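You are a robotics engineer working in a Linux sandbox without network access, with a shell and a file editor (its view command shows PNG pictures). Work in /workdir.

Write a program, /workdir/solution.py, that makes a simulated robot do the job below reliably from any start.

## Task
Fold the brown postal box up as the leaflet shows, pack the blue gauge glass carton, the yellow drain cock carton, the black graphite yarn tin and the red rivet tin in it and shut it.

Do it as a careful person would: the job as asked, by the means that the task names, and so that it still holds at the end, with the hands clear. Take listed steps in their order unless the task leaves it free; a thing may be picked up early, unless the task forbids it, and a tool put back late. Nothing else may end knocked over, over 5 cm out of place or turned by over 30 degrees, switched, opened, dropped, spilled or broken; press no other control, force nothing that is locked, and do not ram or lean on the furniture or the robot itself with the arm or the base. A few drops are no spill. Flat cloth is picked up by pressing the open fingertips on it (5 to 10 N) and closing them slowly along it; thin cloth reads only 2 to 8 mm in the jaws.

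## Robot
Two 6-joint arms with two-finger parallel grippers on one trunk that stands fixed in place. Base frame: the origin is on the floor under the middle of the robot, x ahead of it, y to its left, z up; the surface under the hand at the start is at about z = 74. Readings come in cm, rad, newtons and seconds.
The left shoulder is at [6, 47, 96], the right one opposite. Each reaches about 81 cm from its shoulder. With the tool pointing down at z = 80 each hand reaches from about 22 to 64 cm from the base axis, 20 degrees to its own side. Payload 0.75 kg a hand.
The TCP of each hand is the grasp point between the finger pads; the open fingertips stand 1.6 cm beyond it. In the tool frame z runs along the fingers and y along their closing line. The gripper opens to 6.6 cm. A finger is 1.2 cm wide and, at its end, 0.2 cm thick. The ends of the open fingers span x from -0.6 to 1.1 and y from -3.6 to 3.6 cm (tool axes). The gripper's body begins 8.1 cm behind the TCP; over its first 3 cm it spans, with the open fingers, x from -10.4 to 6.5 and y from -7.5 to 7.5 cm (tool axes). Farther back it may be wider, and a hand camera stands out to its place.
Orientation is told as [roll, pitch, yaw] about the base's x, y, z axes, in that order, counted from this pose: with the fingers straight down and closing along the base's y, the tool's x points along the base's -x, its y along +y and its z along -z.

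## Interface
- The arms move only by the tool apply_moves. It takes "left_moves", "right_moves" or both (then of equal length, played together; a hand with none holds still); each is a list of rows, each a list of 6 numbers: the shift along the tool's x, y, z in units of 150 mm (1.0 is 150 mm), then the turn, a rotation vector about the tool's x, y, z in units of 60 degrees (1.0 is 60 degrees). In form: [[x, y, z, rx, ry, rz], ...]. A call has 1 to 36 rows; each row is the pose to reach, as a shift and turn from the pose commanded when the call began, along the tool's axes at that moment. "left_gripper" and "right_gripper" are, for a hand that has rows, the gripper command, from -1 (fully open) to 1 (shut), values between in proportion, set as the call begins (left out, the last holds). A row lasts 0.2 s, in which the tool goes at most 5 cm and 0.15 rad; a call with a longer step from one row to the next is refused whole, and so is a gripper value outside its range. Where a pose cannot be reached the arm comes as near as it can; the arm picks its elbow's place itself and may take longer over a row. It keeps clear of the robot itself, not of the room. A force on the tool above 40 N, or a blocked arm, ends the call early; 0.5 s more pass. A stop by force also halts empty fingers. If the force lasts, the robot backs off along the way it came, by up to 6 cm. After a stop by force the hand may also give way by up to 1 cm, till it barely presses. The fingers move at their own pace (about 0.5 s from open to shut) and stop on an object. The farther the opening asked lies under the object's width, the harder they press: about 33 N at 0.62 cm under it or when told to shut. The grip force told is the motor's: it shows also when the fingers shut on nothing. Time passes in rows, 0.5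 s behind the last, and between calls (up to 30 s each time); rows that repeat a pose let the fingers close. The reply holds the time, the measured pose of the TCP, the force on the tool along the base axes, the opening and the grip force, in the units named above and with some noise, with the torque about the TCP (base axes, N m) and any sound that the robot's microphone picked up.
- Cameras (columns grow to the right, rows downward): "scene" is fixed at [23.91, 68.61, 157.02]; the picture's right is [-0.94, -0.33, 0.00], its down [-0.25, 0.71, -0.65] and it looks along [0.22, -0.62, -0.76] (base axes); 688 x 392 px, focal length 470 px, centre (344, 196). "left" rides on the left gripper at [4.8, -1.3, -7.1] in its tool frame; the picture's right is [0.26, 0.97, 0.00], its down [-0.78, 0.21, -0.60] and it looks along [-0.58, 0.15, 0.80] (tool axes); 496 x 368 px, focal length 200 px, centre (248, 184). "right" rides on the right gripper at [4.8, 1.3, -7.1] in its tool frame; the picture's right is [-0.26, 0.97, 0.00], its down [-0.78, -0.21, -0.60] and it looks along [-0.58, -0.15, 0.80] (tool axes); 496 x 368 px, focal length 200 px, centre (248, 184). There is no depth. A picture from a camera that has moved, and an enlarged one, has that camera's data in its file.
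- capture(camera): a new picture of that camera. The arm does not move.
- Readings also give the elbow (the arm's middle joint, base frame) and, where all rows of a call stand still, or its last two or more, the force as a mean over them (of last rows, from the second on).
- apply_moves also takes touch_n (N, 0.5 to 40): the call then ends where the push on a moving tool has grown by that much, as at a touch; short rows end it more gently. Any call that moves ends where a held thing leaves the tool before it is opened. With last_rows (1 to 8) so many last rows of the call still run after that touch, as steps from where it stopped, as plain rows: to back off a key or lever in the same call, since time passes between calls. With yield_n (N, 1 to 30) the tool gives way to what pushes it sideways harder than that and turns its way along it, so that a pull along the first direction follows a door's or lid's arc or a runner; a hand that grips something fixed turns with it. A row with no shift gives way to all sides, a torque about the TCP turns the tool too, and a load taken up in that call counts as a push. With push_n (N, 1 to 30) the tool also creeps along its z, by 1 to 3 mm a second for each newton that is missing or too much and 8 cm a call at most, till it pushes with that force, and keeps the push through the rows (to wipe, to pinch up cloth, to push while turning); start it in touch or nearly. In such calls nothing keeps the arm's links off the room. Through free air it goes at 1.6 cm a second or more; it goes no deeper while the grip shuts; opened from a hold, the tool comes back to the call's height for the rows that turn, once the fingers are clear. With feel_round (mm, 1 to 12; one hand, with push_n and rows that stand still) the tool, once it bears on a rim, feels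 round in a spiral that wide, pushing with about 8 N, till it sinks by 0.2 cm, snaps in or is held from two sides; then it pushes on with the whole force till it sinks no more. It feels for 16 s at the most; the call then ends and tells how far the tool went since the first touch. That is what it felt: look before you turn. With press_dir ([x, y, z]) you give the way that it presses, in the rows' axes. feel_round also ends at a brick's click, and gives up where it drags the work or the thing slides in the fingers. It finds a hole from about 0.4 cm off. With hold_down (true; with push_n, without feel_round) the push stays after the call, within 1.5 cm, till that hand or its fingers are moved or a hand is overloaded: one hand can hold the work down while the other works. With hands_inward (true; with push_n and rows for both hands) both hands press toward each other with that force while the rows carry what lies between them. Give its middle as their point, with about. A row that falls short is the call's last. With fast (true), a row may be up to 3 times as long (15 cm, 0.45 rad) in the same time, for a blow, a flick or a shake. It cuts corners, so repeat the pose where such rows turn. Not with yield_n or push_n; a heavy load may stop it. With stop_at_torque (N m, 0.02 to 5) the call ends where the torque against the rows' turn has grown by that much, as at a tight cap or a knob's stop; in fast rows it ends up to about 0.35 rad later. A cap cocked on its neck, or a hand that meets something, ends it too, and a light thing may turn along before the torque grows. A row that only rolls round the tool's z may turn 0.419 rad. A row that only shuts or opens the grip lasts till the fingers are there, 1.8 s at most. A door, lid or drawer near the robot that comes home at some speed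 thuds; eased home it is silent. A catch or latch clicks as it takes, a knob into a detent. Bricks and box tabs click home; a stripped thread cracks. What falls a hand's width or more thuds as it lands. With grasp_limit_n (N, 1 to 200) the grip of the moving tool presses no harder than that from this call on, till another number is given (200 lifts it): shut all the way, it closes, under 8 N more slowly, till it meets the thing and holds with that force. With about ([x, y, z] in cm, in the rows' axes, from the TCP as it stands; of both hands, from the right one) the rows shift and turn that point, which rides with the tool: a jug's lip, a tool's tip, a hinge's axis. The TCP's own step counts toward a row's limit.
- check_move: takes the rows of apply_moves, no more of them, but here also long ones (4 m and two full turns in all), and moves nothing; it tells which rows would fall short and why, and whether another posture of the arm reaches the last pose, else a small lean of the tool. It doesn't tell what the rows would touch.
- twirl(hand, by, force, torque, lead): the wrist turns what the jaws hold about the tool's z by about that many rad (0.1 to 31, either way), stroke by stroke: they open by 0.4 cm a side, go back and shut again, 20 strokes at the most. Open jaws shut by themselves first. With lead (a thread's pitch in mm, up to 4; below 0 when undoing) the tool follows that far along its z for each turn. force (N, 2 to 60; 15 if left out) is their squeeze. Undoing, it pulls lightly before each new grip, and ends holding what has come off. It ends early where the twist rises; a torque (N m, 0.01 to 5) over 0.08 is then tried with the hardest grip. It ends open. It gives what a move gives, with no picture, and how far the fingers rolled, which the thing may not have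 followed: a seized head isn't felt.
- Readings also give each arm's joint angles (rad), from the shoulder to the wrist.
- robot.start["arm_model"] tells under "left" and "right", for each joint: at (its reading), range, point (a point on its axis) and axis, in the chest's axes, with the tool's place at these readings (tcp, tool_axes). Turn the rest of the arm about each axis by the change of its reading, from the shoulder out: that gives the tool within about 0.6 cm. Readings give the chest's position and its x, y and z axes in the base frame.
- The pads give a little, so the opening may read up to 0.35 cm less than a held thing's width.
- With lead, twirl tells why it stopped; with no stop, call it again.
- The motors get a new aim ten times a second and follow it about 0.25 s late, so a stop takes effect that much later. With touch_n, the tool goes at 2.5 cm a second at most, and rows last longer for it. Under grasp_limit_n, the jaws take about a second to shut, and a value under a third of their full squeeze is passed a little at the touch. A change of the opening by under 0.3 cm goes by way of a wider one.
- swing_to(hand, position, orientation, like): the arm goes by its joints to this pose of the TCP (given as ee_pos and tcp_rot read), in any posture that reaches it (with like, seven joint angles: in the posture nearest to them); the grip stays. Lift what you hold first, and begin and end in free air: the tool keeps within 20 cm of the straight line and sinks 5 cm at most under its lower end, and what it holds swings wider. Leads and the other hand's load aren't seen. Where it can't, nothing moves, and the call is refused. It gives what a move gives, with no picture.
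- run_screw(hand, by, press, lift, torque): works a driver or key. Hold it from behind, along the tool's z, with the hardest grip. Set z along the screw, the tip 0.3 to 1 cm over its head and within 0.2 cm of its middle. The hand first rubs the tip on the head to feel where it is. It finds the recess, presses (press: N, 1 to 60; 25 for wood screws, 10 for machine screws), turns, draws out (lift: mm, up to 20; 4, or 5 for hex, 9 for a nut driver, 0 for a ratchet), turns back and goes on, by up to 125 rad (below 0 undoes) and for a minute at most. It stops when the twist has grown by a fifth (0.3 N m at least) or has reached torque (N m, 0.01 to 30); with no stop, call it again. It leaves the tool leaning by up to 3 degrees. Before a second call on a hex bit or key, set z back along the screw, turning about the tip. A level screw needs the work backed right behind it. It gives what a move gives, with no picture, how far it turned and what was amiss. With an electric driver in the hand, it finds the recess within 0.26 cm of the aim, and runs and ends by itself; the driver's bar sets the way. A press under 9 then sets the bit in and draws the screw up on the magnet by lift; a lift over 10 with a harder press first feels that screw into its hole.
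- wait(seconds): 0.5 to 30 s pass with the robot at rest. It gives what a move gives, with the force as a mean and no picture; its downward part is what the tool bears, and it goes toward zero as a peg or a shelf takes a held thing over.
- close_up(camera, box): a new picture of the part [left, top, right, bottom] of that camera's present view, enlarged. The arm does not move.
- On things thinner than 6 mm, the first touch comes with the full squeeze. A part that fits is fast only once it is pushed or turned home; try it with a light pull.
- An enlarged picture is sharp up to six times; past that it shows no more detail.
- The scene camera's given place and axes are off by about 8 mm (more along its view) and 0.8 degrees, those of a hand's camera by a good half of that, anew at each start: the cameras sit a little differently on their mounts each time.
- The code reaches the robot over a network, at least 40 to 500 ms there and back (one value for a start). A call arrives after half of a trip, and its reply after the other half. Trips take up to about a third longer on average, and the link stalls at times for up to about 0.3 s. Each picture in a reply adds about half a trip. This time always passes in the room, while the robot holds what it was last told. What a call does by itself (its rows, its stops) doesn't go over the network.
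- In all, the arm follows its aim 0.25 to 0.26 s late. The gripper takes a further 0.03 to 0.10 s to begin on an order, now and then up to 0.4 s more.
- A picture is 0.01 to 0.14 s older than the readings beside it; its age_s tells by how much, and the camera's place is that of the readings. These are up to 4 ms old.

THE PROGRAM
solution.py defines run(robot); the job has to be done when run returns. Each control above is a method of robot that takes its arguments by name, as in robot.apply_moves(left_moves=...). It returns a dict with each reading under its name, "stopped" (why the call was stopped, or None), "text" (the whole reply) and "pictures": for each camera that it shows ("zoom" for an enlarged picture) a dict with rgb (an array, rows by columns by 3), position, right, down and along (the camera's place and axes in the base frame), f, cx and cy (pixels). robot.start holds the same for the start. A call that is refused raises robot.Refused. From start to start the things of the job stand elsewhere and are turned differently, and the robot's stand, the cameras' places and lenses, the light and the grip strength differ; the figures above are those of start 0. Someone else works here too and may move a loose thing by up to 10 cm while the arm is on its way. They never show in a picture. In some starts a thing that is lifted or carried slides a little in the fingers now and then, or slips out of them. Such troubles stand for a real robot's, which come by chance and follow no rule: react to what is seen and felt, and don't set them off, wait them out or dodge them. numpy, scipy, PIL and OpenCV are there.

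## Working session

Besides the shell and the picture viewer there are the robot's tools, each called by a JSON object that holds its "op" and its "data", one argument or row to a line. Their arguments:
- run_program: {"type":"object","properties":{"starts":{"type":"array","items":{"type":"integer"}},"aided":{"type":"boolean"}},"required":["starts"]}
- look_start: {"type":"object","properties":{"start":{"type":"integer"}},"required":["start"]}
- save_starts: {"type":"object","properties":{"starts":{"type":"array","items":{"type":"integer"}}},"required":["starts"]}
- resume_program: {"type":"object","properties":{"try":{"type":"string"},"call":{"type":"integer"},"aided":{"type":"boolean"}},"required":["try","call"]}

Start 0 reads:
clock: 0.0
left_ee_pos: [31.66, 15.67, 103.76]
left_tcp_rot: [0.014, 0.011, -0.002]
left_contact_force: [0.9, 0.7, 0.1]
left_torque: [-0.03, -0.06, -0.01]
left_gripper_width: 6.61
left_grip_force: 0.1
left_joint angles: [0.885, 0.168, 0.0, 1.433, 0.0, 1.559, 0.881]
left_elbow: [12.98, 38.28, 124.27]
right_ee_pos: [37.21, -18.62, 97.51]
right_tcp_rot: [-0.009, 0.012, 0.007]
right_contact_force: [-0.2, -0.2, 0.6]
right_torque: [0.01, -0.05, 0.0]
right_gripper_width: 6.61
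right_grip_force: 0.1
right_joint angles: [0.737, 0.248, 0.0, 1.529, 0.002, 1.381, 0.73]
right_elbow: [15.85, -38.3, 123.55]
chest position: [-0.0, 0.0, 96.0]
chest axes: [[1.0, 0.0004, 0.0], [-0.0004, 1.0, 0.0], [0.0, 0.0, 1.0]]
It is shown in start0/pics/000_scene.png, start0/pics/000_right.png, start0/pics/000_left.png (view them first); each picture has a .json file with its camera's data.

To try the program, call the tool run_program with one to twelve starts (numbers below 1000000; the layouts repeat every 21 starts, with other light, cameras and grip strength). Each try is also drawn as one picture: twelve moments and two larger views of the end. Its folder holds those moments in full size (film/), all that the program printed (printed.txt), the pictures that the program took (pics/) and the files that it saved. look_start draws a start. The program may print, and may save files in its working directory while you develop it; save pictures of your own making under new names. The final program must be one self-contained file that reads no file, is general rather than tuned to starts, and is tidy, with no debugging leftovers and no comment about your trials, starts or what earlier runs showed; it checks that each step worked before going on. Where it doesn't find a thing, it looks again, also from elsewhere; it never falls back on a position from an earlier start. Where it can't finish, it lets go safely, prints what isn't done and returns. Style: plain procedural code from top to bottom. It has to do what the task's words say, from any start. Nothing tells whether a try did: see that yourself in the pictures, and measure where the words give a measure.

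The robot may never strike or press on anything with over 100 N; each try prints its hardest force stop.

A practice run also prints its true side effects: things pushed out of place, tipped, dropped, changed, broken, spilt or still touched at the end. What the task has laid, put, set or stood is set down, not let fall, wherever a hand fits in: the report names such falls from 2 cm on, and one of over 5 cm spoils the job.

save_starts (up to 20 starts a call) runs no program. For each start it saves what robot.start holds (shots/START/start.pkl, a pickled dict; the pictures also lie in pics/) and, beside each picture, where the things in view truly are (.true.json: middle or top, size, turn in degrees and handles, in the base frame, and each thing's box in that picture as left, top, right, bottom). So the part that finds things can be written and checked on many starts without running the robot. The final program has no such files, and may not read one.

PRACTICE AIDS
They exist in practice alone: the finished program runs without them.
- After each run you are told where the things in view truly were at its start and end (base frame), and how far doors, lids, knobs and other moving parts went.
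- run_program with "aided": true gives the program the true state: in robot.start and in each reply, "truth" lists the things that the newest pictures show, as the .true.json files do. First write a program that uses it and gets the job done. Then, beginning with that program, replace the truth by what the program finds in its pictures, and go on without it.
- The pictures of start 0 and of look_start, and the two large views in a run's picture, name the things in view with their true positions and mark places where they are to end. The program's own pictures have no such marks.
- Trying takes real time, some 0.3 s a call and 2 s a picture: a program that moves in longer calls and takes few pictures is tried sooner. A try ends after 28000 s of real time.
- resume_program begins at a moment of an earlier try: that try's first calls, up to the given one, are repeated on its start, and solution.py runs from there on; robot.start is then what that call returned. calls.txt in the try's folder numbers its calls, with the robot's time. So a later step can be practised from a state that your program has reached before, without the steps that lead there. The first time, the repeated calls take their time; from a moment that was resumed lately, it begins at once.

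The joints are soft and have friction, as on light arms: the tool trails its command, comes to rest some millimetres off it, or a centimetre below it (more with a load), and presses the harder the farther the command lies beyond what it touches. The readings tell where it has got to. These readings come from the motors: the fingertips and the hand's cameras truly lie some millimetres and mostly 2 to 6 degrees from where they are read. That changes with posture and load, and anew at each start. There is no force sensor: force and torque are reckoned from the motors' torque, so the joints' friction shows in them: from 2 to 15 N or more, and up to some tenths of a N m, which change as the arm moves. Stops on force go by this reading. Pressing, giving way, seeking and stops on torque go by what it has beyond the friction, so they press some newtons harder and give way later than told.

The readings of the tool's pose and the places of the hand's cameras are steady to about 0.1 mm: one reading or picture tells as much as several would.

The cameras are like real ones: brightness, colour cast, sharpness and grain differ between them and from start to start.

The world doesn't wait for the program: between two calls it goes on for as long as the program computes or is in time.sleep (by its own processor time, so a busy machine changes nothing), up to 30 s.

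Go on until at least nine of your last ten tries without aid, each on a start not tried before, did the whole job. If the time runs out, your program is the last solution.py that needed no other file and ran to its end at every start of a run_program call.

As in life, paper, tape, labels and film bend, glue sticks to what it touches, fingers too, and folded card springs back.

```bash
cd /workdir; ls -laR . | head -50; cat start0/pics/*.json; nproc; free -g; python3 -V
```

```text
.:
total 16
drwxr-xr-x  4 agent agent 4096 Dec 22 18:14 .
drwxr-xr-x 22 root  root  4096 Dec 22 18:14 ..
drwxr-xr-x  2 agent agent 4096 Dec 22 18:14 pics
drwxr-xr-x  3 agent agent 4096 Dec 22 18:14 start0

./pics:
total 8
drwxr-xr-x 2 agent agent 4096 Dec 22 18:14 .
drwxr-xr-x 4 agent agent 4096 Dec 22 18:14 ..

./start0:
total 12
drwxr-xr-x 3 agent agent 4096 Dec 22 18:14 .
drwxr-xr-x 4 agent agent 4096 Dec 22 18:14 ..
drwxr-xr-x 2 agent agent 4096 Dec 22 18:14 pics

./start0/pics:
total 900
drwxr-xr-x 2 agent agent   4096 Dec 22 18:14 .
drwxr-xr-x 3 agent agent   4096 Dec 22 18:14 ..
-rw-r--r-- 1 agent agent    195 Jan  1  1970 000_left.json
-rw-r--r-- 1 agent agent 270409 Jan  1  1970 000_left.png
-rw-r--r-- 1 agent agent    198 Jan  1  1970 000_right.json
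-rw-r--r-- 1 agent agent 237796 Jan  1  1970 000_right.png
-rw-r--r-- 1 agent agent    197 Jan  1  1970 000_scene.json
-rw-r--r-- 1 agent agent 384150 Jan  1  1970 000_scene.png
{"position": [26.92, 14.23, 110.77], "right": [-0.2532, 0.9673, 0.0161], "down": [0.7832, 0.1951, 0.5904], "along": [0.5679, 0.1621, -0.807], "f": 199.6, "cx": 248.0, "cy": 184.0, "age_s": 0.015}{"position": [32.45, -17.31, 104.66], "right": [0.2503, 0.968, -0.0116], "down": [0.7847, -0.1959, 0.5881], "along": [0.5671, -0.1563, -0.8087], "f": 199.6, "cx": 248.0, "cy": 184.0, "age_s": 0.015}{"position": [23.91, 68.61, 157.02], "right": [-0.9443, -0.3292, 0.0], "down": [-0.2491, 0.7144, -0.6539], "along": [0.2153, -0.6174, -0.7566], "f": 470.4, "cx": 344.0, "cy": 196.0, "age_s": 0.052}2
               total        used        free      shared  buff/cache   available
Mem:               3           0           3           0           0           3
Swap:              0           0           0
Python 3.13.15
```

View /workdir/start0/pics/000_scene.png

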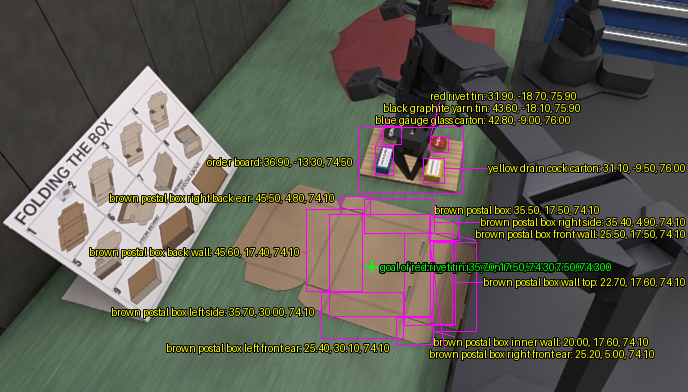

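View /workdir/start0/pics/000_right.png

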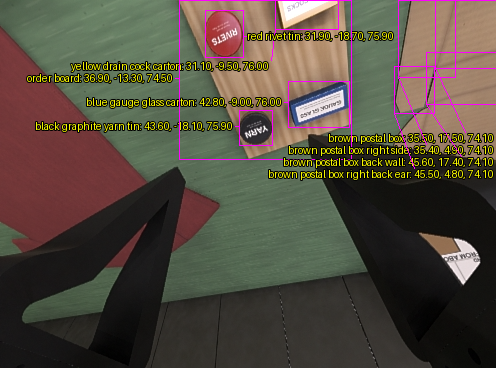

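View /workdir/start0/pics/000_left.png

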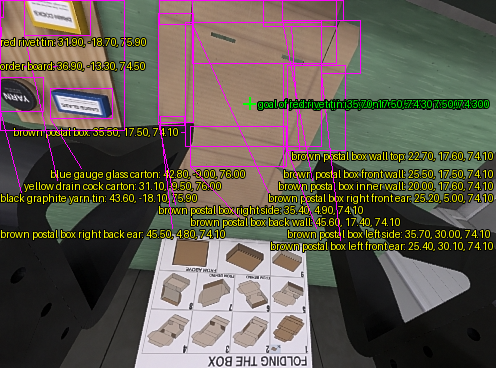

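{"op": "save_starts", "data": {
  "starts": [0,1,2,3,4,5,6,7,8,9,10,11,12,13,14,15,16,17,18,19]
}}

```text
shots/0: start.pkl, pics/000_scene.true.json, pics/000_right.true.json, pics/000_left.true.json
shots/1: start.pkl, pics/000_scene.true.json, pics/000_right.true.json, pics/000_left.true.json
shots/2: start.pkl, pics/000_scene.true.json, pics/000_right.true.json, pics/000_left.true.json
shots/3: start.pkl, pics/000_scene.true.json, pics/000_right.true.json, pics/000_left.true.json
shots/4: start.pkl, pics/000_scene.true.json, pics/000_right.true.json, pics/000_left.true.json
shots/5: start.pkl, pics/000_scene.true.json, pics/000_right.true.json, pics/000_left.true.json
shots/6: start.pkl, pics/000_scene.true.json, pics/000_right.true.json, pics/000_left.true.json
shots/7: start.pkl, pics/000_scene.true.json, pics/000_right.true.json, pics/000_left.true.json
shots/8: start.pkl, pics/000_scene.true.json, pics/000_right.true.json, pics/000_left.true.json
shots/9: start.pkl, pics/000_scene.true.json, pics/000_right.true.json, pics/000_left.true.json
shots/10: start.pkl, pics/000_scene.true.json, pics/000_right.true.json, pics/000_left.true.json
shots/11: start.pkl, pics/000_scene.true.json, pics/000_right.true.json, pics/000_left.true.json
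shots/12: start.pkl, pics/000_scene.true.json, pics/000_right.true.json, pics/000_left.true.json
shots/13: start.pkl, pics/000_scene.true.json, pics/000_right.true.json, pics/000_left.true.json
shots/14: start.pkl, pics/000_scene.true.json, pics/000_right.true.json, pics/000_left.true.json
shots/15: start.pkl, pics/000_scene.true.json, pics/000_right.true.json, pics/000_left.true.json
shots/16: start.pkl, pics/000_scene.true.json, pics/000_right.true.json, pics/000_left.true.json
shots/17: start.pkl, pics/000_scene.true.json, pics/000_right.true.json, pics/000_left.true.json
shots/18: start.pkl, pics/000_scene.true.json, pics/000_right.true.json, pics/000_left.true.json
shots/19: start.pkl, pics/000_scene.true.json, pics/000_right.true.json, pics/000_left.true.json
```

```bash
cd /workdir; cat > solution.py <<'E'
import numpy as np
from PIL import Image
def run(robot):
    s=robot.start
    print({k:v for k,v in s.items() if k not in('pictures',)})
    for i,(cam,b) in enumerate([("scene",[0,60,260,330]),("scene",[20,170,140,290]),("scene",[70,90,190,210]),("scene",[90,150,240,290]),("scene",[230,170,490,360]),("left",[130,235,320,368]),("left",[150,0,380,240])]):
        r=robot.close_up(camera=cam,box=b)
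        print(r['text'], r['pictures']['zoom']['rgb'].shape)
E
```

```text
(no output)
```

{"op": "run_program", "data": {
  "starts": [0],
  "aided": true
}}

```text
start 0: the program ran to its end; ended at 3 s after 7 calls; force stops 0; side effects: none; picture: runs/002_start0/film.png
truly, at the start (base frame, cm): brown postal box middle [35.5, 17.5, 74.1], turned -90.0 degrees; blue gauge glass carton middle [42.8, -9.0, 76.0], turned -85.0 degrees; brown postal box inside top [35.7, 17.5, 74.3], turned -90.0 degrees; yellow drain cock carton middle [31.1, -9.5, 76.0], turned -85.0 degrees; black graphite yarn tin middle [43.6, -18.1, 75.9], turned -85.0 degrees; red rivet tin middle [31.9, -18.7, 75.9], turned -85.0 degrees; order board middle [36.9, -13.3, 74.5], turned -85.0 degrees; brown postal box front wall middle [25.5, 17.5, 74.1], turned to -0.0 degrees (shut 90.0, open 0.0); brown postal box wall top middle [22.7, 17.6, 74.1], turned to -0.0 degrees (shut 90.0, open 0.0); brown postal box right side middle [35.4, 4.9, 74.1], turned to 0.0 degrees (shut 90.0, open 0.0); brown postal box inner wall middle [20.0, 17.6, 74.1], turned to -0.0 degrees (shut 90.0, open 0.0); brown postal box right front ear middle [25.2, 5.0, 74.1], turned to -0.0 degrees (shut 90.0, open 0.0); brown postal box back wall middle [45.6, 17.4, 74.1], turned to -0.0 degrees (shut 90.0, open 0.0); brown postal box left side middle [35.7, 30.0, 74.1], turned to 0.0 degrees (shut 90.0, open 0.0); brown postal box left front ear middle [25.4, 30.1, 74.1], turned to -0.0 degrees (shut 90.0, open 0.0); brown postal box right back ear middle [45.5, 4.8, 74.1], turned to 0.0 degrees (shut 90.0, open 0.0)
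truly, at the end (base frame, cm): brown postal box middle [35.5, 17.5, 74.1], turned -90.0 degrees; blue gauge glass carton middle [42.8, -9.0, 76.0], turned -85.0 degrees; brown postal box inside top [35.7, 17.5, 74.3], turned -90.0 degrees; yellow drain cock carton middle [31.1, -9.5, 76.0], turned -85.0 degrees; black graphite yarn tin middle [43.6, -18.1, 75.9], turned -85.0 degrees; red rivet tin middle [31.9, -18.7, 75.9], turned -85.0 degrees; order board middle [36.9, -13.3, 74.5], turned -85.0 degrees; brown postal box front wall middle [25.5, 17.5, 74.1], turned to -0.0 degrees (shut 90.0, open 0.0); brown postal box wall top middle [22.7, 17.6, 74.1], turned to -0.0 degrees (shut 90.0, open 0.0); brown postal box right side middle [35.4, 4.9, 74.1], turned to 0.0 degrees (shut 90.0, open 0.0); brown postal box inner wall middle [20.0, 17.6, 74.1], turned to -0.0 degrees (shut 90.0, open 0.0); brown postal box right front ear middle [25.2, 5.0, 74.1], turned to -0.0 degrees (shut 90.0, open 0.0); brown postal box back wall middle [45.6, 17.4, 74.1], turned to -0.0 degrees (shut 90.0, open 0.0); brown postal box left side middle [35.7, 30.0, 74.1], turned to 0.0 degrees (shut 90.0, open 0.0); brown postal box left front ear middle [25.4, 30.1, 74.1], turned to -0.0 degrees (shut 90.0, open 0.0); brown postal box right back ear middle [45.5, 4.8, 74.1], turned to 0.0 degrees (shut 90.0, open 0.0)
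truly, parts that move: brown postal box front wall turns from 90 (shut) to 0 (open) degrees: -0 at the start, -0 to -0 on the way, -0 at the end; brown postal box wall top turns from 90 (shut) to 0 (open) degrees: -0 at the start, -0 to -0 on the way, -0 at the end; brown postal box right side turns from 90 (shut) to 0 (open) degrees: 0 at the start, 0 to 0 on the way, 0 at the end; brown postal box inner wall turns from 90 (shut) to 0 (open) degrees: -0 at the start, -0 to -0 on the way, -0 at the end; brown postal box right front ear turns from 90 (shut) to 0 (open) degrees: -0 at the start, -0 to -0 on the way, -0 at the end; brown postal box back wall turns from 90 (shut) to 0 (open) degrees: -0 at the start, -0 to -0 on the way, -0 at the end; brown postal box left side turns from 90 (shut) to 0 (open) degrees: 0 at the start, 0 to 0 on the way, 0 at the end; brown postal box left front ear turns from 90 (shut) to 0 (open) degrees: -0 at the start, -0 to -0 on the way, -0 at the end
e': [35.7, 30.0, 74.1], 'moves': 'turns', 'axis': [1.0, -0.01, 0.0], 'pivot': [35.6, 27.6, 74.1], 'now': 0.0, 'shut_open': [90.0, 0.0]}, {'name': 'brown postal box left front ear', 'centre': [25.4, 30.1, 74.1], 'handles': [[23.1, 29.2, 74.1]], 'moves': 'turns', 'axis': [0.01, 1.0, 0.0], 'pivot': [28.3, 30.2, 74.1], 'now': -0.0, 'shut_open': [90.0, 0.0]}, {'name': 'brown postal box right back ear', 'centre': [45.5, 4.8, 74.1], 'handles': [[47.5, 5.2, 74.1]], 'moves': 'turns', 'axis': [-0.01, -1.0, 0.0], 'pivot': [42.8, 4.8, 74.1], 'now': 0.0, 'shut_open': [90.0, 0.0]}], 'arm_model': {'left': {'at': [0.88471, 0.16668, 0.0, 1.43292, 0.00017, 1.5591, 0.88122], 'range': [[-3.05433, 3.05433], [-1.81514, 1.22173], [0.0, 0.0], [0.03491, 3.10669], [-3.05433, 3.05433], [-1.8326, 2.19911], [-3.05433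, 3.05433]], 'point': [[6.0, 47.0, -4.81], [6.0, 47.0, 0.0], [6.0, 47.0, 0.0], [12.87, 38.6, 28.6], [25.54, 23.14, 28.02], [31.87, 15.4, 27.73], [31.75, 15.54, 17.26]], 'axis': [[0.0, 0.0, -1.0], [0.7738, 0.6335, 0.0], [0.0, 0.0, 0.0], [0.7738, 0.6335, 0.0], [-0.6332, 0.7734, 0.0288], [0.7738, 0.6335, -0.0002], [0.0111, -0.0131, 0.9999]], 'slides': [False, False, False, False, False, False, False], 'tcp': [31.66, 15.66, 7.76], 'tool_axes': [[-0.9999, 0.0027, 0.0103], [0.0028, 0.9999, 0.0131], [-0.0103, 0.0131, -0.9999]]}, 'right': {'at': [0.73688, 0.24731, 0.0, 1.52943, 0.00175, 1.38038, 0.72972], 'range': [[-3.05433, 3.05433], [-1.81514, 1.22173], [0.0, 0.0], [0.03491, 3.10669], [-3.05433, 3.05433], [-1.8326, 2.19911], [-3.05433, 3.05433]], 'point': [[6.0, -47.0, -4.8], [6.0, -47.0, 0.0], [6.0, -47.0, 0.0], [15.71, -38.18, 27.63], [30.21, -25.03, 23.54], [37.46, -18.45, 21.49], [37.33, -18.55, 11.02]], 'axis': [[0.0, 0.0, 1.0], [-0.672, 0.7406, 0.0], [0.0, 0.0, 0.0], [-0.672, 0.7406, 0.0], [0.7249, 0.6578, -0.2045], [-0.6717, 0.7408, 0.0017], [-0.0127, -0.0092, -0.9999]], 'slides': [False, False, False, False, False, False, False], 'tcp': [37.22, -18.64, 1.52], 'tool_axes': [[-0.9999, -0.006, 0.012], [-0.0061, 0.9999, -0.0092], [-0.0119, -0.0092, -0.9999]]}}}
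1.45 times; it has an f, cx and cy of its own (392, 688, 3)
3.27 times; it has an f, cx and cy of its own (392, 688, 3)
3.27 times; it has an f, cx and cy of its own (392, 688, 3)
2.80 times; it has an f, cx and cy of its own (392, 688, 3)
2.06 times; it has an f, cx and cy of its own (392, 688, 3)
2.61 times; it has an f, cx and cy of its own (368, 496, 3)
1.53 times; it has an f, cx and cy of its own (368, 496, 3)
```

```bash
cd /workdir; ls -R runs; cat runs/002_start0/calls.txt; cat shots/0/pics/000_scene.true.json | python3 -m json.tool --compact; head -c 3000 runs/002_start0/printed.txt
```

```text
runs:
002_start0

runs/002_start0:
calls.txt
film
film.png
pics
printed.txt
solution.py

runs/002_start0/film:
00_0s.png
01_0s.png
02_0s.png
03_0s.png
04_0s.png
05_0s.png
06_3s.png
07_3s.png
08_3s.png
09_3s.png
10_3s.png
11_3s.png

runs/002_start0/pics:
000_left.json
000_left.png
000_right.json
000_right.png
000_scene.json
000_scene.png
001_zoom.json
001_zoom.png
002_zoom.json
002_zoom.png
003_zoom.json
003_zoom.png
004_zoom.json
004_zoom.png
005_zoom.json
005_zoom.png
006_zoom.json
006_zoom.png
007_zoom.json
007_zoom.png
1 0.1 s close_up
2 0.5 s close_up
3 0.9 s close_up
4 1.3 s close_up
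5 1.6 s close_up
6 2.0 s close_up
7 2.5 s close_up
{"time_s":0.0,"things":[{"name":"brown postal box","centre":[35.5,17.5,74.1],"size":[20.3,15.3,0.3],"yaw":-90.0,"tilt":0,"foot_top_z":[74.0,74.3],"box":[329,214,430,316]},{"name":"blue gauge glass carton","centre":[42.8,-9.0,76.0],"size":[7.4,3.2,2.0],"yaw":-85.0,"tilt":0,"foot_top_z":[75.0,77.0],"box":[375,146,393,175]},{"name":"brown postal box inside","top":[35.7,17.5,74.3],"size":[17.6,11.6],"yaw":-90.0},{"name":"yellow drain cock carton","centre":[31.1,-9.5,76.0],"size":[5.8,3.8,2.0],"yaw":-85.0,"tilt":0,"foot_top_z":[75.0,77.0],"box":[423,158,444,183]},{"name":"black graphite yarn tin","centre":[43.6,-18.1,75.9],"size":[4.8,4.8,1.9],"yaw":-85.0,"tilt":0,"foot_top_z":[75.0,76.9],"box":[383,126,401,144]},{"name":"red rivet tin","centre":[31.9,-18.7,75.9],"size":[4.2,4.2,1.9],"yaw":-85.0,"tilt":0,"foot_top_z":[75.0,76.9],"box":[430,136,448,152]},{"name":"order board","centre":[36.9,-13.3,74.5],"size":[17.0,23.0,1.0],"yaw":-85.0,"tilt":0,"foot_top_z":[74.0,75.0],"box":[359,127,463,193]},{"name":"brown postal box front wall","centre":[25.5,17.5,74.1],"moves":"turns","axis":[0.01,1.0,0.0],"pivot":[27.9,17.5,74.1],"now":-0.0,"shut_open":[90.0,0.0],"box":[404,233,452,325]},{"name":"brown postal box wall top","centre":[22.7,17.6,74.1],"moves":"turns","axis":[0.01,1.0,0.0],"pivot":[23.1,17.6,74.1],"now":-0.0,"shut_open":[90.0,0.0],"box":[430,241,455,324]},{"name":"brown postal box right side","centre":[35.4,4.9,74.1],"moves":"turns","axis":[-1.0,0.01,0.0],"pivot":[35.5,7.3,74.1],"now":0.0,"shut_open":[90.0,0.0],"box":[364,199,434,233]},{"name":"brown postal box inner wall","centre":[20.0,17.6,74.1],"handles":[[18.5,17.6,74.1]],"moves":"turns","axis":[0.01,1.0,0.0],"pivot":[22.4,17.6,74.1],"now":-0.0,"shut_open":[90.0,0.0],"box":[433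,242,476,331]},{"name":"brown postal box right front ear","centre":[25.2,5.0,74.1],"handles":[[22.9,5.4,74.1]],"moves":"turns","axis":[0.01,1.0,0.0],"pivot":[28.1,4.9,74.1],"now":-0.0,"shut_open":[90.0,0.0],"box":[429,217,459,240]},{"name":"brown postal box back wall","centre":[45.6,17.4,74.1],"moves":"turns","axis":[-0.01,-1.0,0.0],"pivot":[43.2,17.4,74.1],"now":-0.0,"shut_open":[90.0,0.0],"box":[306,209,362,291]},{"name":"brown postal box left side","centre":[35.7,30.0,74.1],"moves":"turns","axis":[1.0,-0.01,0.0],"pivot":[35.6,27.6,74.1],"now":0.0,"shut_open":[90.0,0.0],"box":[321,292,403,338]},{"name":"brown postal box left front ear","centre":[25.4,30.1,74.1],"handles":[[23.1,29.2,74.1]],"moves":"turns","axis":[0.01,1.0,0.0],"pivot":[28.3,30.2,74.1],"now":-0.0,"shut_open":[90.0,0.0],"box":[396,317,433,344]},{"name":"brown postal box right back ear","centre":[45.5,4.8,74.1],"handles":[[47.5,5.2,74.1]],"moves":"turns","axis":[-0.01,-1.0,0.0],"pivot":[42.8,4.8,74.1],"now":0.0,"shut_open":[90.0,0.0],"box":[341,196,370,214]}]}
{'stopped': None, 'text': 'clock: 0.0\nleft_ee_pos: [31.66, 15.67, 103.76]\nleft_tcp_rot: [0.014, 0.011, -0.002]\nleft_contact_force: [0.9, 0.7, 0.1]\nleft_torque: [-0.03, -0.06, -0.01]\nleft_gripper_width: 6.61\nleft_grip_force: 0.1\nleft_joint angles: [0.885, 0.168, 0.0, 1.433, 0.0, 1.559, 0.881]\nleft_elbow: [12.98, 38.28, 124.27]\nright_ee_pos: [37.21, -18.62, 97.51]\nright_tcp_rot: [-0.009, 0.012, 0.007]\nright_contact_force: [-0.2, -0.2, 0.6]\nright_torque: [0.01, -0.05, 0.0]\nright_gripper_width: 6.61\nright_grip_force: 0.1\nright_joint angles: [0.737, 0.248, 0.0, 1.529, 0.002, 1.381, 0.73]\nright_elbow: [15.85, -38.3, 123.55]\nchest position: [-0.0, 0.0, 96.0]\nchest axes: [[1.0, 0.0004, 0.0], [-0.0004, 1.0, 0.0], [0.0, 0.0, 1.0]]', 'clock':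 0.0, 'left_ee_pos': [31.66, 15.67, 103.76], 'left_tcp_rot': [0.014, 0.011, -0.002], 'left_contact_force': [0.9, 0.7, 0.1], 'left_torque': [-0.03, -0.06, -0.01], 'left_gripper_width': 6.61, 'left_grip_force': 0.1, 'left_joint angles': [0.885, 0.168, 0.0, 1.433, 0.0, 1.559, 0.881], 'left_elbow': [12.98, 38.28, 124.27], 'right_ee_pos': [37.21, -18.62, 97.51], 'right_tcp_rot': [-0.009, 0.012, 0.007], 'right_contact_force': [-0.2, -0.2, 0.6], 'right_torque': [0.01, -0.05, 0.0], 'right_gripper_width': 6.61, 'right_grip_force': 0.1, 'right_joint angles': [0.737, 0.248, 0.0, 1.529, 0.002, 1.381, 0.73], 'right_elbow': [15.85, -38.3, 123.55], 'chest position': [-0.0, 0.0, 96.0], 'chest axes': [[1.0, 0.0004, 0.0], [-0.0004, 1.0, 0.0], [0.0, 0.0, 1.0]], 'truth': [{'name': 'brown postal box', 'centre': [35.5, 17.5, 74.1], 'size': [20.3, 15.3, 0.3], 'yaw': -90.0, 'tilt': 0, 'foot_top_z': [74.0, 74.3]}, {'name': 'blue gauge glass carton', 'centre': [42.8, -9.0, 76.0], 'size': [7.4, 3.2, 2.0], 'yaw': -85.0, 'tilt': 0, 'foot_top_z': [75.0, 77.0]}, {'name': 'brown postal box inside', 'top': [35.7, 17.5, 74.3], 'size': [17.6, 11.6], 'yaw': -90.0}, {'name': 'yellow drain cock carton', 'centre': [31.1, -9.5, 76.0], 'size': [5.8, 3.8, 2.0], 'yaw': -85.0, 'tilt': 0, 'foot_top_z': [75.0, 77.0]}, {'name': 'black graphite yarn tin', 'centre': [43.6, -18.1, 75.9], 'size': [4.8, 4.8, 1.9], 'yaw': -85.0, 'tilt': 0, 'foot_top_z': [75.0, 76.9]}, {'name': 'red rivet tin', 'centre': [31.9, -18.7, 75.9], 'size': [4.2, 4.2, 1.9], 'yaw': -85.0, 'tilt': 0, 'foot_top_z': [75.0, 76.9]}, {'name': 'order board', 'centre': [36.9, -13.3, 74.5], 'size': [17.0, 23.0, 1.0], 'yaw': -85.0, 'tilt': 0, 'foot_top_z': [74.0, 75.0]}, {'name': 'brown postal box front wall', 'centre': [25.5, 17.5, 74.1], 'moves': 'turns', 'axis':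 [0.01, 1.0, 0.0], 'pivot': [27.9, 17.5, 74.1], 'now': -0.0, 'shut_open': [90.0, 0.0]}, {'name': 'brown postal box wall top', 'centre': [22.7, 17.6, 74.1], 'moves': 'turns', 'axis': [0.01, 1.0, 0.0], 'pivot': [23.1, 17.6, 74.1], 'now': -0.0, 'shut_open': [90.0, 0.0]}, {'name': 'brown postal box right side', 'centre': [35.4, 4.9, 74.1], 'moves': 'turns', 'axis': [-1.0, 0.01, 0.0], 'pivot': [35.5, 7.3, 74.1], 'now': 0.0, 'shut_open'
```

View /workdir/runs/002_start0/pics/001_zoom.png

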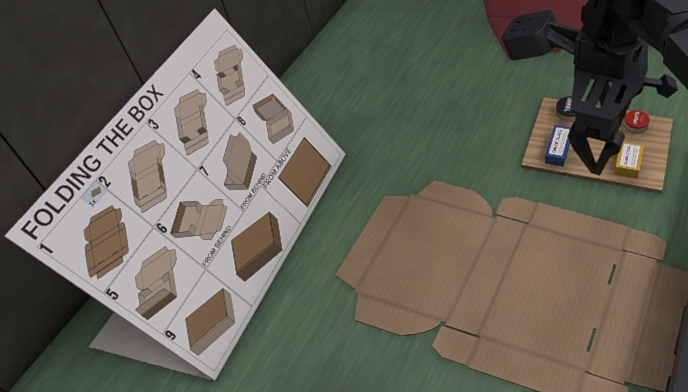

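View /workdir/runs/002_start0/pics/005_zoom.png

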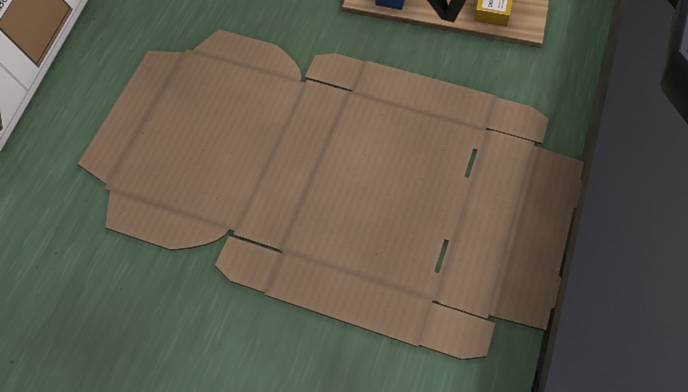

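View /workdir/runs/002_start0/pics/006_zoom.png

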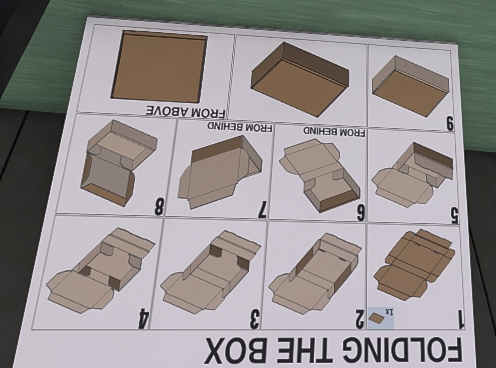

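View /workdir/runs/002_start0/film.png

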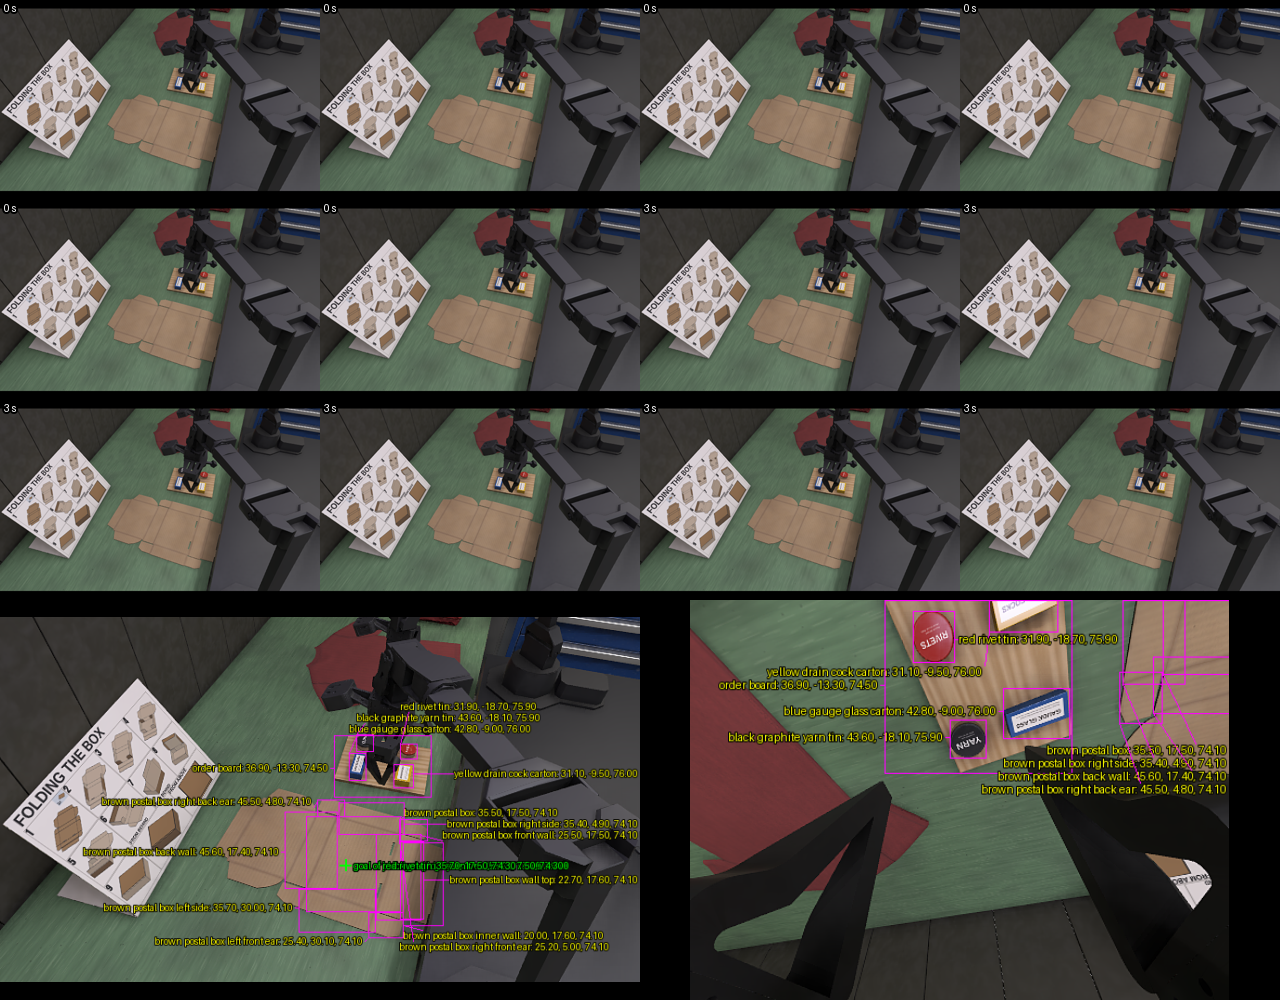

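```bash
cd /workdir; cat > solution.py <<'E'
import numpy as np
from PIL import Image
def run(robot):
    ims=[]
    for r_ in range(3):
        for c in range(4):
            x0=140+c*42; y0=238+r_*36
            r=robot.close_up(camera="left",box=[x0-8,y0-2,x0+54,y0+44])
            ims.append(r['pictures']['zoom']['rgb'][::-1,::-1])
    ims=ims[::-1]
    rows=[np.hstack(ims[i*4:i*4+4]) for i in range(3)]
    Image.fromarray(np.vstack(rows).astype('uint8')).save('leaflet.png')
E
python3 - <<'E'
import pickle,numpy as np,json
from PIL import Image
ims=[]
for s in range(20):
    d=pickle.load(open(f'shots/{s}/start.pkl','rb'))
    ims.append(d['pictures']['scene']['rgb'])
    t=json.load(open(f'shots/{s}/pics/000_scene.true.json'))['things']
    print(s,d['left_ee_pos'],d['right_ee_pos'],d['chest position'],d['pictures']['scene']['position'],d['pictures']['scene']['f'])
    for o in t:
        if 'size' in o: print('    ',o['name'],o.get('centre',o.get('top')),o['size'],o['yaw'])
for k in range(2):
    Image.fromarray(np.vstack([np.hstack(ims[k*10+i*2:k*10+i*2+2]) for i in range(5)])).save(f'/tmp/all{k}.png')
E
```

```text
0 [31.66, 15.67, 103.76] [37.21, -18.62, 97.51] [-0.0, 0.0, 96.0] [ 23.91  68.61 157.02] 470.4
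     brown postal box [35.5, 17.5, 74.1] [20.3, 15.3, 0.3] -90.0
     blue gauge glass carton [42.8, -9.0, 76.0] [7.4, 3.2, 2.0] -85.0
     brown postal box inside [35.7, 17.5, 74.3] [17.6, 11.6] -90.0
     yellow drain cock carton [31.1, -9.5, 76.0] [5.8, 3.8, 2.0] -85.0
     black graphite yarn tin [43.6, -18.1, 75.9] [4.8, 4.8, 1.9] -85.0
     red rivet tin [31.9, -18.7, 75.9] [4.2, 4.2, 1.9] -85.0
     order board [36.9, -13.3, 74.5] [17.0, 23.0, 1.0] -85.0
1 [30.85, 17.3, 105.54] [33.87, -9.64, 101.79] [0.01, -0.01, 96.0] [ -0.41  85.69 135.53] 538.5
     brown postal box [38.4, 24.9, 74.1] [20.3, 15.3, 0.3] -64.0
     blue gauge glass carton [39.8, -4.6, 76.0] [7.4, 3.2, 2.0] -73.0
     brown postal box inside [38.6, 25.0, 74.3] [17.6, 11.6] -64.0
     yellow drain cock carton [28.5, -7.7, 76.0] [5.8, 3.8, 2.0] -73.0
     black graphite yarn tin [42.5, -13.4, 75.9] [4.8, 4.8, 1.9] -73.0
     red rivet tin [31.2, -16.5, 75.9] [4.2, 4.2, 1.9] -73.0
     order board [35.0, -10.1, 74.5] [17.0, 23.0, 1.0] -73.0
2 [43.66, 30.16, 101.05] [28.59, -3.49, 103.7] [-0.01, -0.01, 95.99] [ 25.13 -61.62 136.64] 538.5
     brown postal box [43.5, 25.7, 74.1] [20.3, 15.3, 0.3] -75.0
     blue gauge glass carton [44.3, -0.8, 76.0] [7.4, 3.2, 2.0] -92.0
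     brown postal box inside [43.7, 25.8, 74.3] [17.6, 11.6] -75.0
     yellow drain cock carton [32.6, 0.0, 76.0] [5.8, 3.8, 2.0] -92.0
     black graphite yarn tin [44.0, -10.0, 75.9] [4.8, 4.8, 1.9] -92.0
     red rivet tin [32.3, -9.2, 75.9] [4.2, 4.2, 1.9] -92.0
     order board [38.0, -4.4, 74.5] [17.0, 23.0, 1.0] -92.0
3 [39.17, 22.62, 101.67] [33.16, -11.96, 100.74] [-0.0, 0.01, 96.0] [ 24.61  83.63 141.75] 525.5
     brown postal box [35.9, 21.8, 74.1] [20.3, 15.3, 0.3] -99.0
     blue gauge glass carton [41.6, -2.4, 76.0] [7.4, 3.2, 2.0] -89.0
     brown postal box inside [36.1, 21.7, 74.3] [17.6, 11.6] -99.0
     yellow drain cock carton [29.9, -2.2, 76.0] [5.8, 3.8, 2.0] -89.0
     black graphite yarn tin [41.7, -11.6, 75.9] [4.8, 4.8, 1.9] -89.0
     red rivet tin [30.0, -11.4, 75.9] [4.2, 4.2, 1.9] -89.0
     order board [35.5, -6.3, 74.5] [17.0, 23.0, 1.0] -89.0
4 [32.6, 13.46, 99.32] [35.97, -21.18, 103.32] [0.02, -0.0, 96.01] [ 16.52 108.64 162.24] 538.5
     brown postal box [35.3, 18.3, 74.1] [20.3, 15.3, 0.3] -125.0
     blue gauge glass carton [42.8, -12.4, 76.0] [7.4, 3.2, 2.0] -88.0
     brown postal box inside [35.5, 18.2, 74.3] [17.6, 11.6] -125.0
     yellow drain cock carton [31.1, -12.4, 76.0] [5.8, 3.8, 2.0] -88.0
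     black graphite yarn tin [43.1, -21.6, 75.9] [4.8, 4.8, 1.9] -88.0
     red rivet tin [31.4, -21.6, 75.9] [4.2, 4.2, 1.9] -88.0
     order board [36.7, -16.4, 74.5] [17.0, 23.0, 1.0] -88.0
5 [32.03, 14.84, 102.15] [33.49, -10.98, 103.26] [0.01, -0.0, 96.0] [ 22.32  89.64 180.37] 538.5
     brown postal box [37.1, 19.1, 74.1] [20.3, 15.3, 0.3] -81.0
     blue gauge glass carton [42.9, -5.6, 76.0] [7.4, 3.2, 2.0] -94.0
     brown postal box inside [37.2, 19.2, 74.3] [17.6, 11.6] -81.0
     yellow drain cock carton [31.2, -4.4, 76.0] [5.8, 3.8, 2.0] -94.0
     black graphite yarn tin [42.2, -14.8, 75.9] [4.8, 4.8, 1.9] -94.0
     red rivet tin [30.6, -13.5, 75.9] [4.2, 4.2, 1.9] -94.0
     order board [36.4, -9.0, 74.5] [17.0, 23.0, 1.0] -94.0
6 [33.65, 10.49, 103.34] [36.75, -19.75, 101.76] [0.0, 0.01, 95.99] [  4.7  135.41 195.08] 538.5
     brown postal box [42.1, 17.0, 74.1] [20.3, 15.3, 0.3] -56.0
     blue gauge glass carton [43.9, -10.7, 76.0] [7.4, 3.2, 2.0] -88.0
     brown postal box inside [42.2, 17.1, 74.3] [17.6, 11.6] -56.0
     yellow drain cock carton [32.2, -10.8, 76.0] [5.8, 3.8, 2.0] -88.0
     black graphite yarn tin [44.3, -19.9, 75.9] [4.8, 4.8, 1.9] -88.0
     red rivet tin [32.6, -20.0, 75.9] [4.2, 4.2, 1.9] -88.0
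     order board [37.9, -14.8, 74.5] [17.0, 23.0, 1.0] -88.0
7 [36.77, 19.66, 102.81] [33.18, -11.77, 103.74] [0.0, 0.0, 96.01] [  8.85  79.93 144.04] 538.5
     brown postal box [39.8, 24.3, 74.1] [20.3, 15.3, 0.3] -72.0
     blue gauge glass carton [43.5, -5.2, 76.0] [7.4, 3.2, 2.0] -84.0
     brown postal box inside [40.0, 24.3, 74.3] [17.6, 11.6] -72.0
     yellow drain cock carton [31.8, -6.1, 76.0] [5.8, 3.8, 2.0] -84.0
     black graphite yarn tin [44.5, -14.4, 75.9] [4.8, 4.8, 1.9] -84.0
     red rivet tin [32.8, -15.3, 75.9] [4.2, 4.2, 1.9] -84.0
     order board [37.7, -9.7, 74.5] [17.0, 23.0, 1.0] -84.0
8 [33.06, 12.22, 99.3] [38.04, -16.96, 97.96] [0.01, -0.0, 96.01] [ 26.46  67.71 156.84] 474.0
     brown postal box [39.8, 18.2, 74.1] [20.3, 15.3, 0.3] -81.0
     blue gauge glass carton [41.1, -5.8, 76.0] [7.4, 3.2, 2.0] -74.0
     brown postal box inside [39.9, 18.2, 74.3] [17.6, 11.6] -81.0
     yellow drain cock carton [29.8, -8.7, 76.0] [5.8, 3.8, 2.0] -74.0
     black graphite yarn tin [43.7, -14.6, 75.9] [4.8, 4.8, 1.9] -74.0
     red rivet tin [32.3, -17.5, 75.9] [4.2, 4.2, 1.9] -74.0
     order board [36.2, -11.2, 74.5] [17.0, 23.0, 1.0] -74.0
9 [46.01, 28.54, 97.91] [33.54, -10.77, 101.22] [-0.01, -0.0, 96.0] [ -4.03 -28.02 159.23] 435.6
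     brown postal box [38.3, 23.7, 74.1] [20.3, 15.3, 0.3] -73.0
     blue gauge glass carton [43.7, -5.0, 76.0] [7.4, 3.2, 2.0] -100.0
     brown postal box inside [38.5, 23.7, 74.3] [17.6, 11.6] -73.0
     yellow drain cock carton [32.3, -2.7, 76.0] [5.8, 3.8, 2.0] -100.0
     black graphite yarn tin [42.2, -14.1, 75.9] [4.8, 4.8, 1.9] -100.0
     red rivet tin [30.7, -11.7, 75.9] [4.2, 4.2, 1.9] -100.0
     order board [37.0, -7.7, 74.5] [17.0, 23.0, 1.0] -100.0
10 [38.28, 22.91, 103.04] [35.06, -3.62, 100.54] [0.01, -0.02, 95.99] [ 23.81  92.51 143.66] 514.3
     brown postal box [42.6, 28.2, 74.1] [20.3, 15.3, 0.3] -63.0
     blue gauge glass carton [43.2, -1.3, 76.0] [7.4, 3.2, 2.0] -82.0
     brown postal box inside [42.8, 28.2, 74.3] [17.6, 11.6] -63.0
     yellow drain cock carton [31.6, -2.5, 76.0] [5.8, 3.8, 2.0] -82.0
     black graphite yarn tin [44.5, -10.4, 75.9] [4.8, 4.8, 1.9] -82.0
     red rivet tin [32.9, -11.6, 75.9] [4.2, 4.2, 1.9] -82.0
     order board [37.6, -5.9, 74.5] [17.0, 23.0, 1.0] -82.0
11 [33.38, 11.45, 97.85] [31.87, -15.14, 105.53] [-0.0, -0.01, 95.99] [ 17.95 113.89 160.51] 538.5
     brown postal box [34.5, 17.5, 74.1] [20.3, 15.3, 0.3] -56.0
     blue gauge glass carton [42.0, -7.9, 76.0] [7.4, 3.2, 2.0] -88.0
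     brown postal box inside [34.7, 17.5, 74.3] [17.6, 11.6] -56.0
     yellow drain cock carton [30.3, -8.0, 76.0] [5.8, 3.8, 2.0] -88.0
     black graphite yarn tin [42.4, -17.1, 75.9] [4.8, 4.8, 1.9] -88.0
     red rivet tin [30.7, -17.2, 75.9] [4.2, 4.2, 1.9] -88.0
     order board [36.0, -11.9, 74.5] [17.0, 23.0, 1.0] -88.0
12 [34.1, 24.17, 106.11] [34.49, -6.82, 98.46] [-0.01, 0.0, 96.0] [ 27.7  115.41 164.4 ] 538.5
     brown postal box [40.5, 23.7, 74.1] [20.3, 15.3, 0.3] -66.0
     blue gauge glass carton [45.4, -2.5, 76.0] [7.4, 3.2, 2.0] -86.0
     brown postal box inside [40.7, 23.8, 74.3] [17.6, 11.6] -66.0
     yellow drain cock carton [33.7, -2.9, 76.0] [5.8, 3.8, 2.0] -86.0
     black graphite yarn tin [46.1, -11.6, 75.9] [4.8, 4.8, 1.9] -86.0
     red rivet tin [34.4, -12.0, 75.9] [4.2, 4.2, 1.9] -86.0
     order board [39.5, -6.7, 74.5] [17.0, 23.0, 1.0] -86.0
13 [36.95, 19.32, 98.83] [32.4, -13.93, 102.23] [-0.02, -0.01, 96.01] [ -1.38 -38.01 154.1 ] 459.0
     brown postal box [38.2, 21.7, 74.1] [20.3, 15.3, 0.3] -82.0
     blue gauge glass carton [41.7, -7.5, 76.0] [7.4, 3.2, 2.0] -91.0
     brown postal box inside [38.4, 21.8, 74.3] [17.6, 11.6] -82.0
     yellow drain cock carton [30.0, -6.9, 76.0] [5.8, 3.8, 2.0] -91.0
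     black graphite yarn tin [41.5, -16.7, 75.9] [4.8, 4.8, 1.9] -91.0
     red rivet tin [29.8, -16.1, 75.9] [4.2, 4.2, 1.9] -91.0
     order board [35.4, -11.2, 74.5] [17.0, 23.0, 1.0] -91.0
14 [32.32, 14.22, 106.04] [32.79, -12.99, 102.19] [0.01, 0.01, 96.01] [ 27.6   61.9  158.54] 512.5
     brown postal box [35.3, 20.1, 74.1] [20.3, 15.3, 0.3] -87.0
     blue gauge glass carton [43.3, -5.8, 76.0] [7.4, 3.2, 2.0] -86.0
     brown postal box inside [35.5, 20.1, 74.3] [17.6, 11.6] -87.0
     yellow drain cock carton [31.6, -6.2, 76.0] [5.8, 3.8, 2.0] -86.0
     black graphite yarn tin [43.9, -15.0, 75.9] [4.8, 4.8, 1.9] -86.0
     red rivet tin [32.2, -15.3, 75.9] [4.2, 4.2, 1.9] -86.0
     order board [37.4, -10.0, 74.5] [17.0, 23.0, 1.0] -86.0
15 [27.03, 10.16, 105.87] [36.81, -19.59, 98.84] [-0.01, -0.01, 96.03] [ 34.19  87.21 133.94] 468.3
     brown postal box [41.7, 19.9, 74.1] [20.3, 15.3, 0.3] -64.0
     blue gauge glass carton [44.0, -9.9, 76.0] [7.4, 3.2, 2.0] -70.0
     brown postal box inside [41.8, 20.0, 74.3] [17.6, 11.6] -64.0
     yellow drain cock carton [32.9, -13.5, 76.0] [5.8, 3.8, 2.0] -70.0
     black graphite yarn tin [47.2, -18.6, 75.9] [4.8, 4.8, 1.9] -70.0
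     red rivet tin [36.0, -22.2, 75.9] [4.2, 4.2, 1.9] -70.0
     order board [39.5, -15.6, 74.5] [17.0, 23.0, 1.0] -70.0
16 [36.22, 20.78, 99.73] [32.64, -13.34, 102.06] [0.0, 0.0, 96.01] [ -0.86 -32.7  155.08] 452.2
     brown postal box [41.6, 20.6, 74.1] [20.3, 15.3, 0.3] -72.0
     blue gauge glass carton [46.0, -2.8, 76.0] [7.4, 3.2, 2.0] -89.0
     brown postal box inside [41.7, 20.6, 74.3] [17.6, 11.6] -72.0
     yellow drain cock carton [34.3, -2.5, 76.0] [5.8, 3.8, 2.0] -89.0
     black graphite yarn tin [46.1, -12.0, 75.9] [4.8, 4.8, 1.9] -89.0
     red rivet tin [34.3, -11.7, 75.9] [4.2, 4.2, 1.9] -89.0
     order board [39.8, -6.6, 74.5] [17.0, 23.0, 1.0] -89.0
17 [36.2, 20.87, 103.23] [28.23, -5.77, 104.14] [0.0, -0.01, 96.0] [ 37.64  71.47 154.57] 520.1
     brown postal box [40.8, 22.4, 74.1] [20.3, 15.3, 0.3] -80.0
     blue gauge glass carton [41.1, -3.5, 76.0] [7.4, 3.2, 2.0] -82.0
     brown postal box inside [40.9, 22.4, 74.3] [17.6, 11.6] -80.0
     yellow drain cock carton [29.4, -4.9, 76.0] [5.8, 3.8, 2.0] -82.0
     black graphite yarn tin [42.4, -12.6, 75.9] [4.8, 4.8, 1.9] -82.0
     red rivet tin [30.8, -14.0, 75.9] [4.2, 4.2, 1.9] -82.0
     order board [35.5, -8.2, 74.5] [17.0, 23.0, 1.0] -82.0
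18 [33.69, 10.45, 98.36] [32.93, -12.6, 104.04] [0.0, 0.0, 95.99] [ 29.3   77.54 142.42] 538.5
     brown postal box [35.0, 19.5, 74.1] [20.3, 15.3, 0.3] -86.0
     blue gauge glass carton [41.1, -11.1, 76.0] [7.4, 3.2, 2.0] -75.0
     brown postal box inside [35.2, 19.5, 74.3] [17.6, 11.6] -86.0
     yellow drain cock carton [29.6, -13.7, 76.0] [5.8, 3.8, 2.0] -75.0
     black graphite yarn tin [43.4, -20.0, 75.9] [4.8, 4.8, 1.9] -75.0
     red rivet tin [32.0, -22.6, 75.9] [4.2, 4.2, 1.9] -75.0
     order board [36.0, -16.4, 74.5] [17.0, 23.0, 1.0] -75.0
19 [33.0, 12.45, 100.2] [32.08, -14.78, 104.19] [-0.01, -0.0, 95.99] [ 22.69  71.9  142.44] 525.3
     brown postal box [35.9, 16.7, 74.1] [20.3, 15.3, 0.3] -78.0
     blue gauge glass carton [43.2, -13.4, 76.0] [7.4, 3.2, 2.0] -103.0
     brown postal box inside [36.0, 16.7, 74.3] [17.6, 11.6] -78.0
     yellow drain cock carton [31.9, -10.4, 76.0] [5.8, 3.8, 2.0] -103.0
     black graphite yarn tin [41.2, -22.4, 75.9] [4.8, 4.8, 1.9] -103.0
     red rivet tin [29.8, -19.4, 75.9] [4.2, 4.2, 1.9] -103.0
     order board [36.3, -15.7, 74.5] [17.0, 23.0, 1.0] -103.0
```

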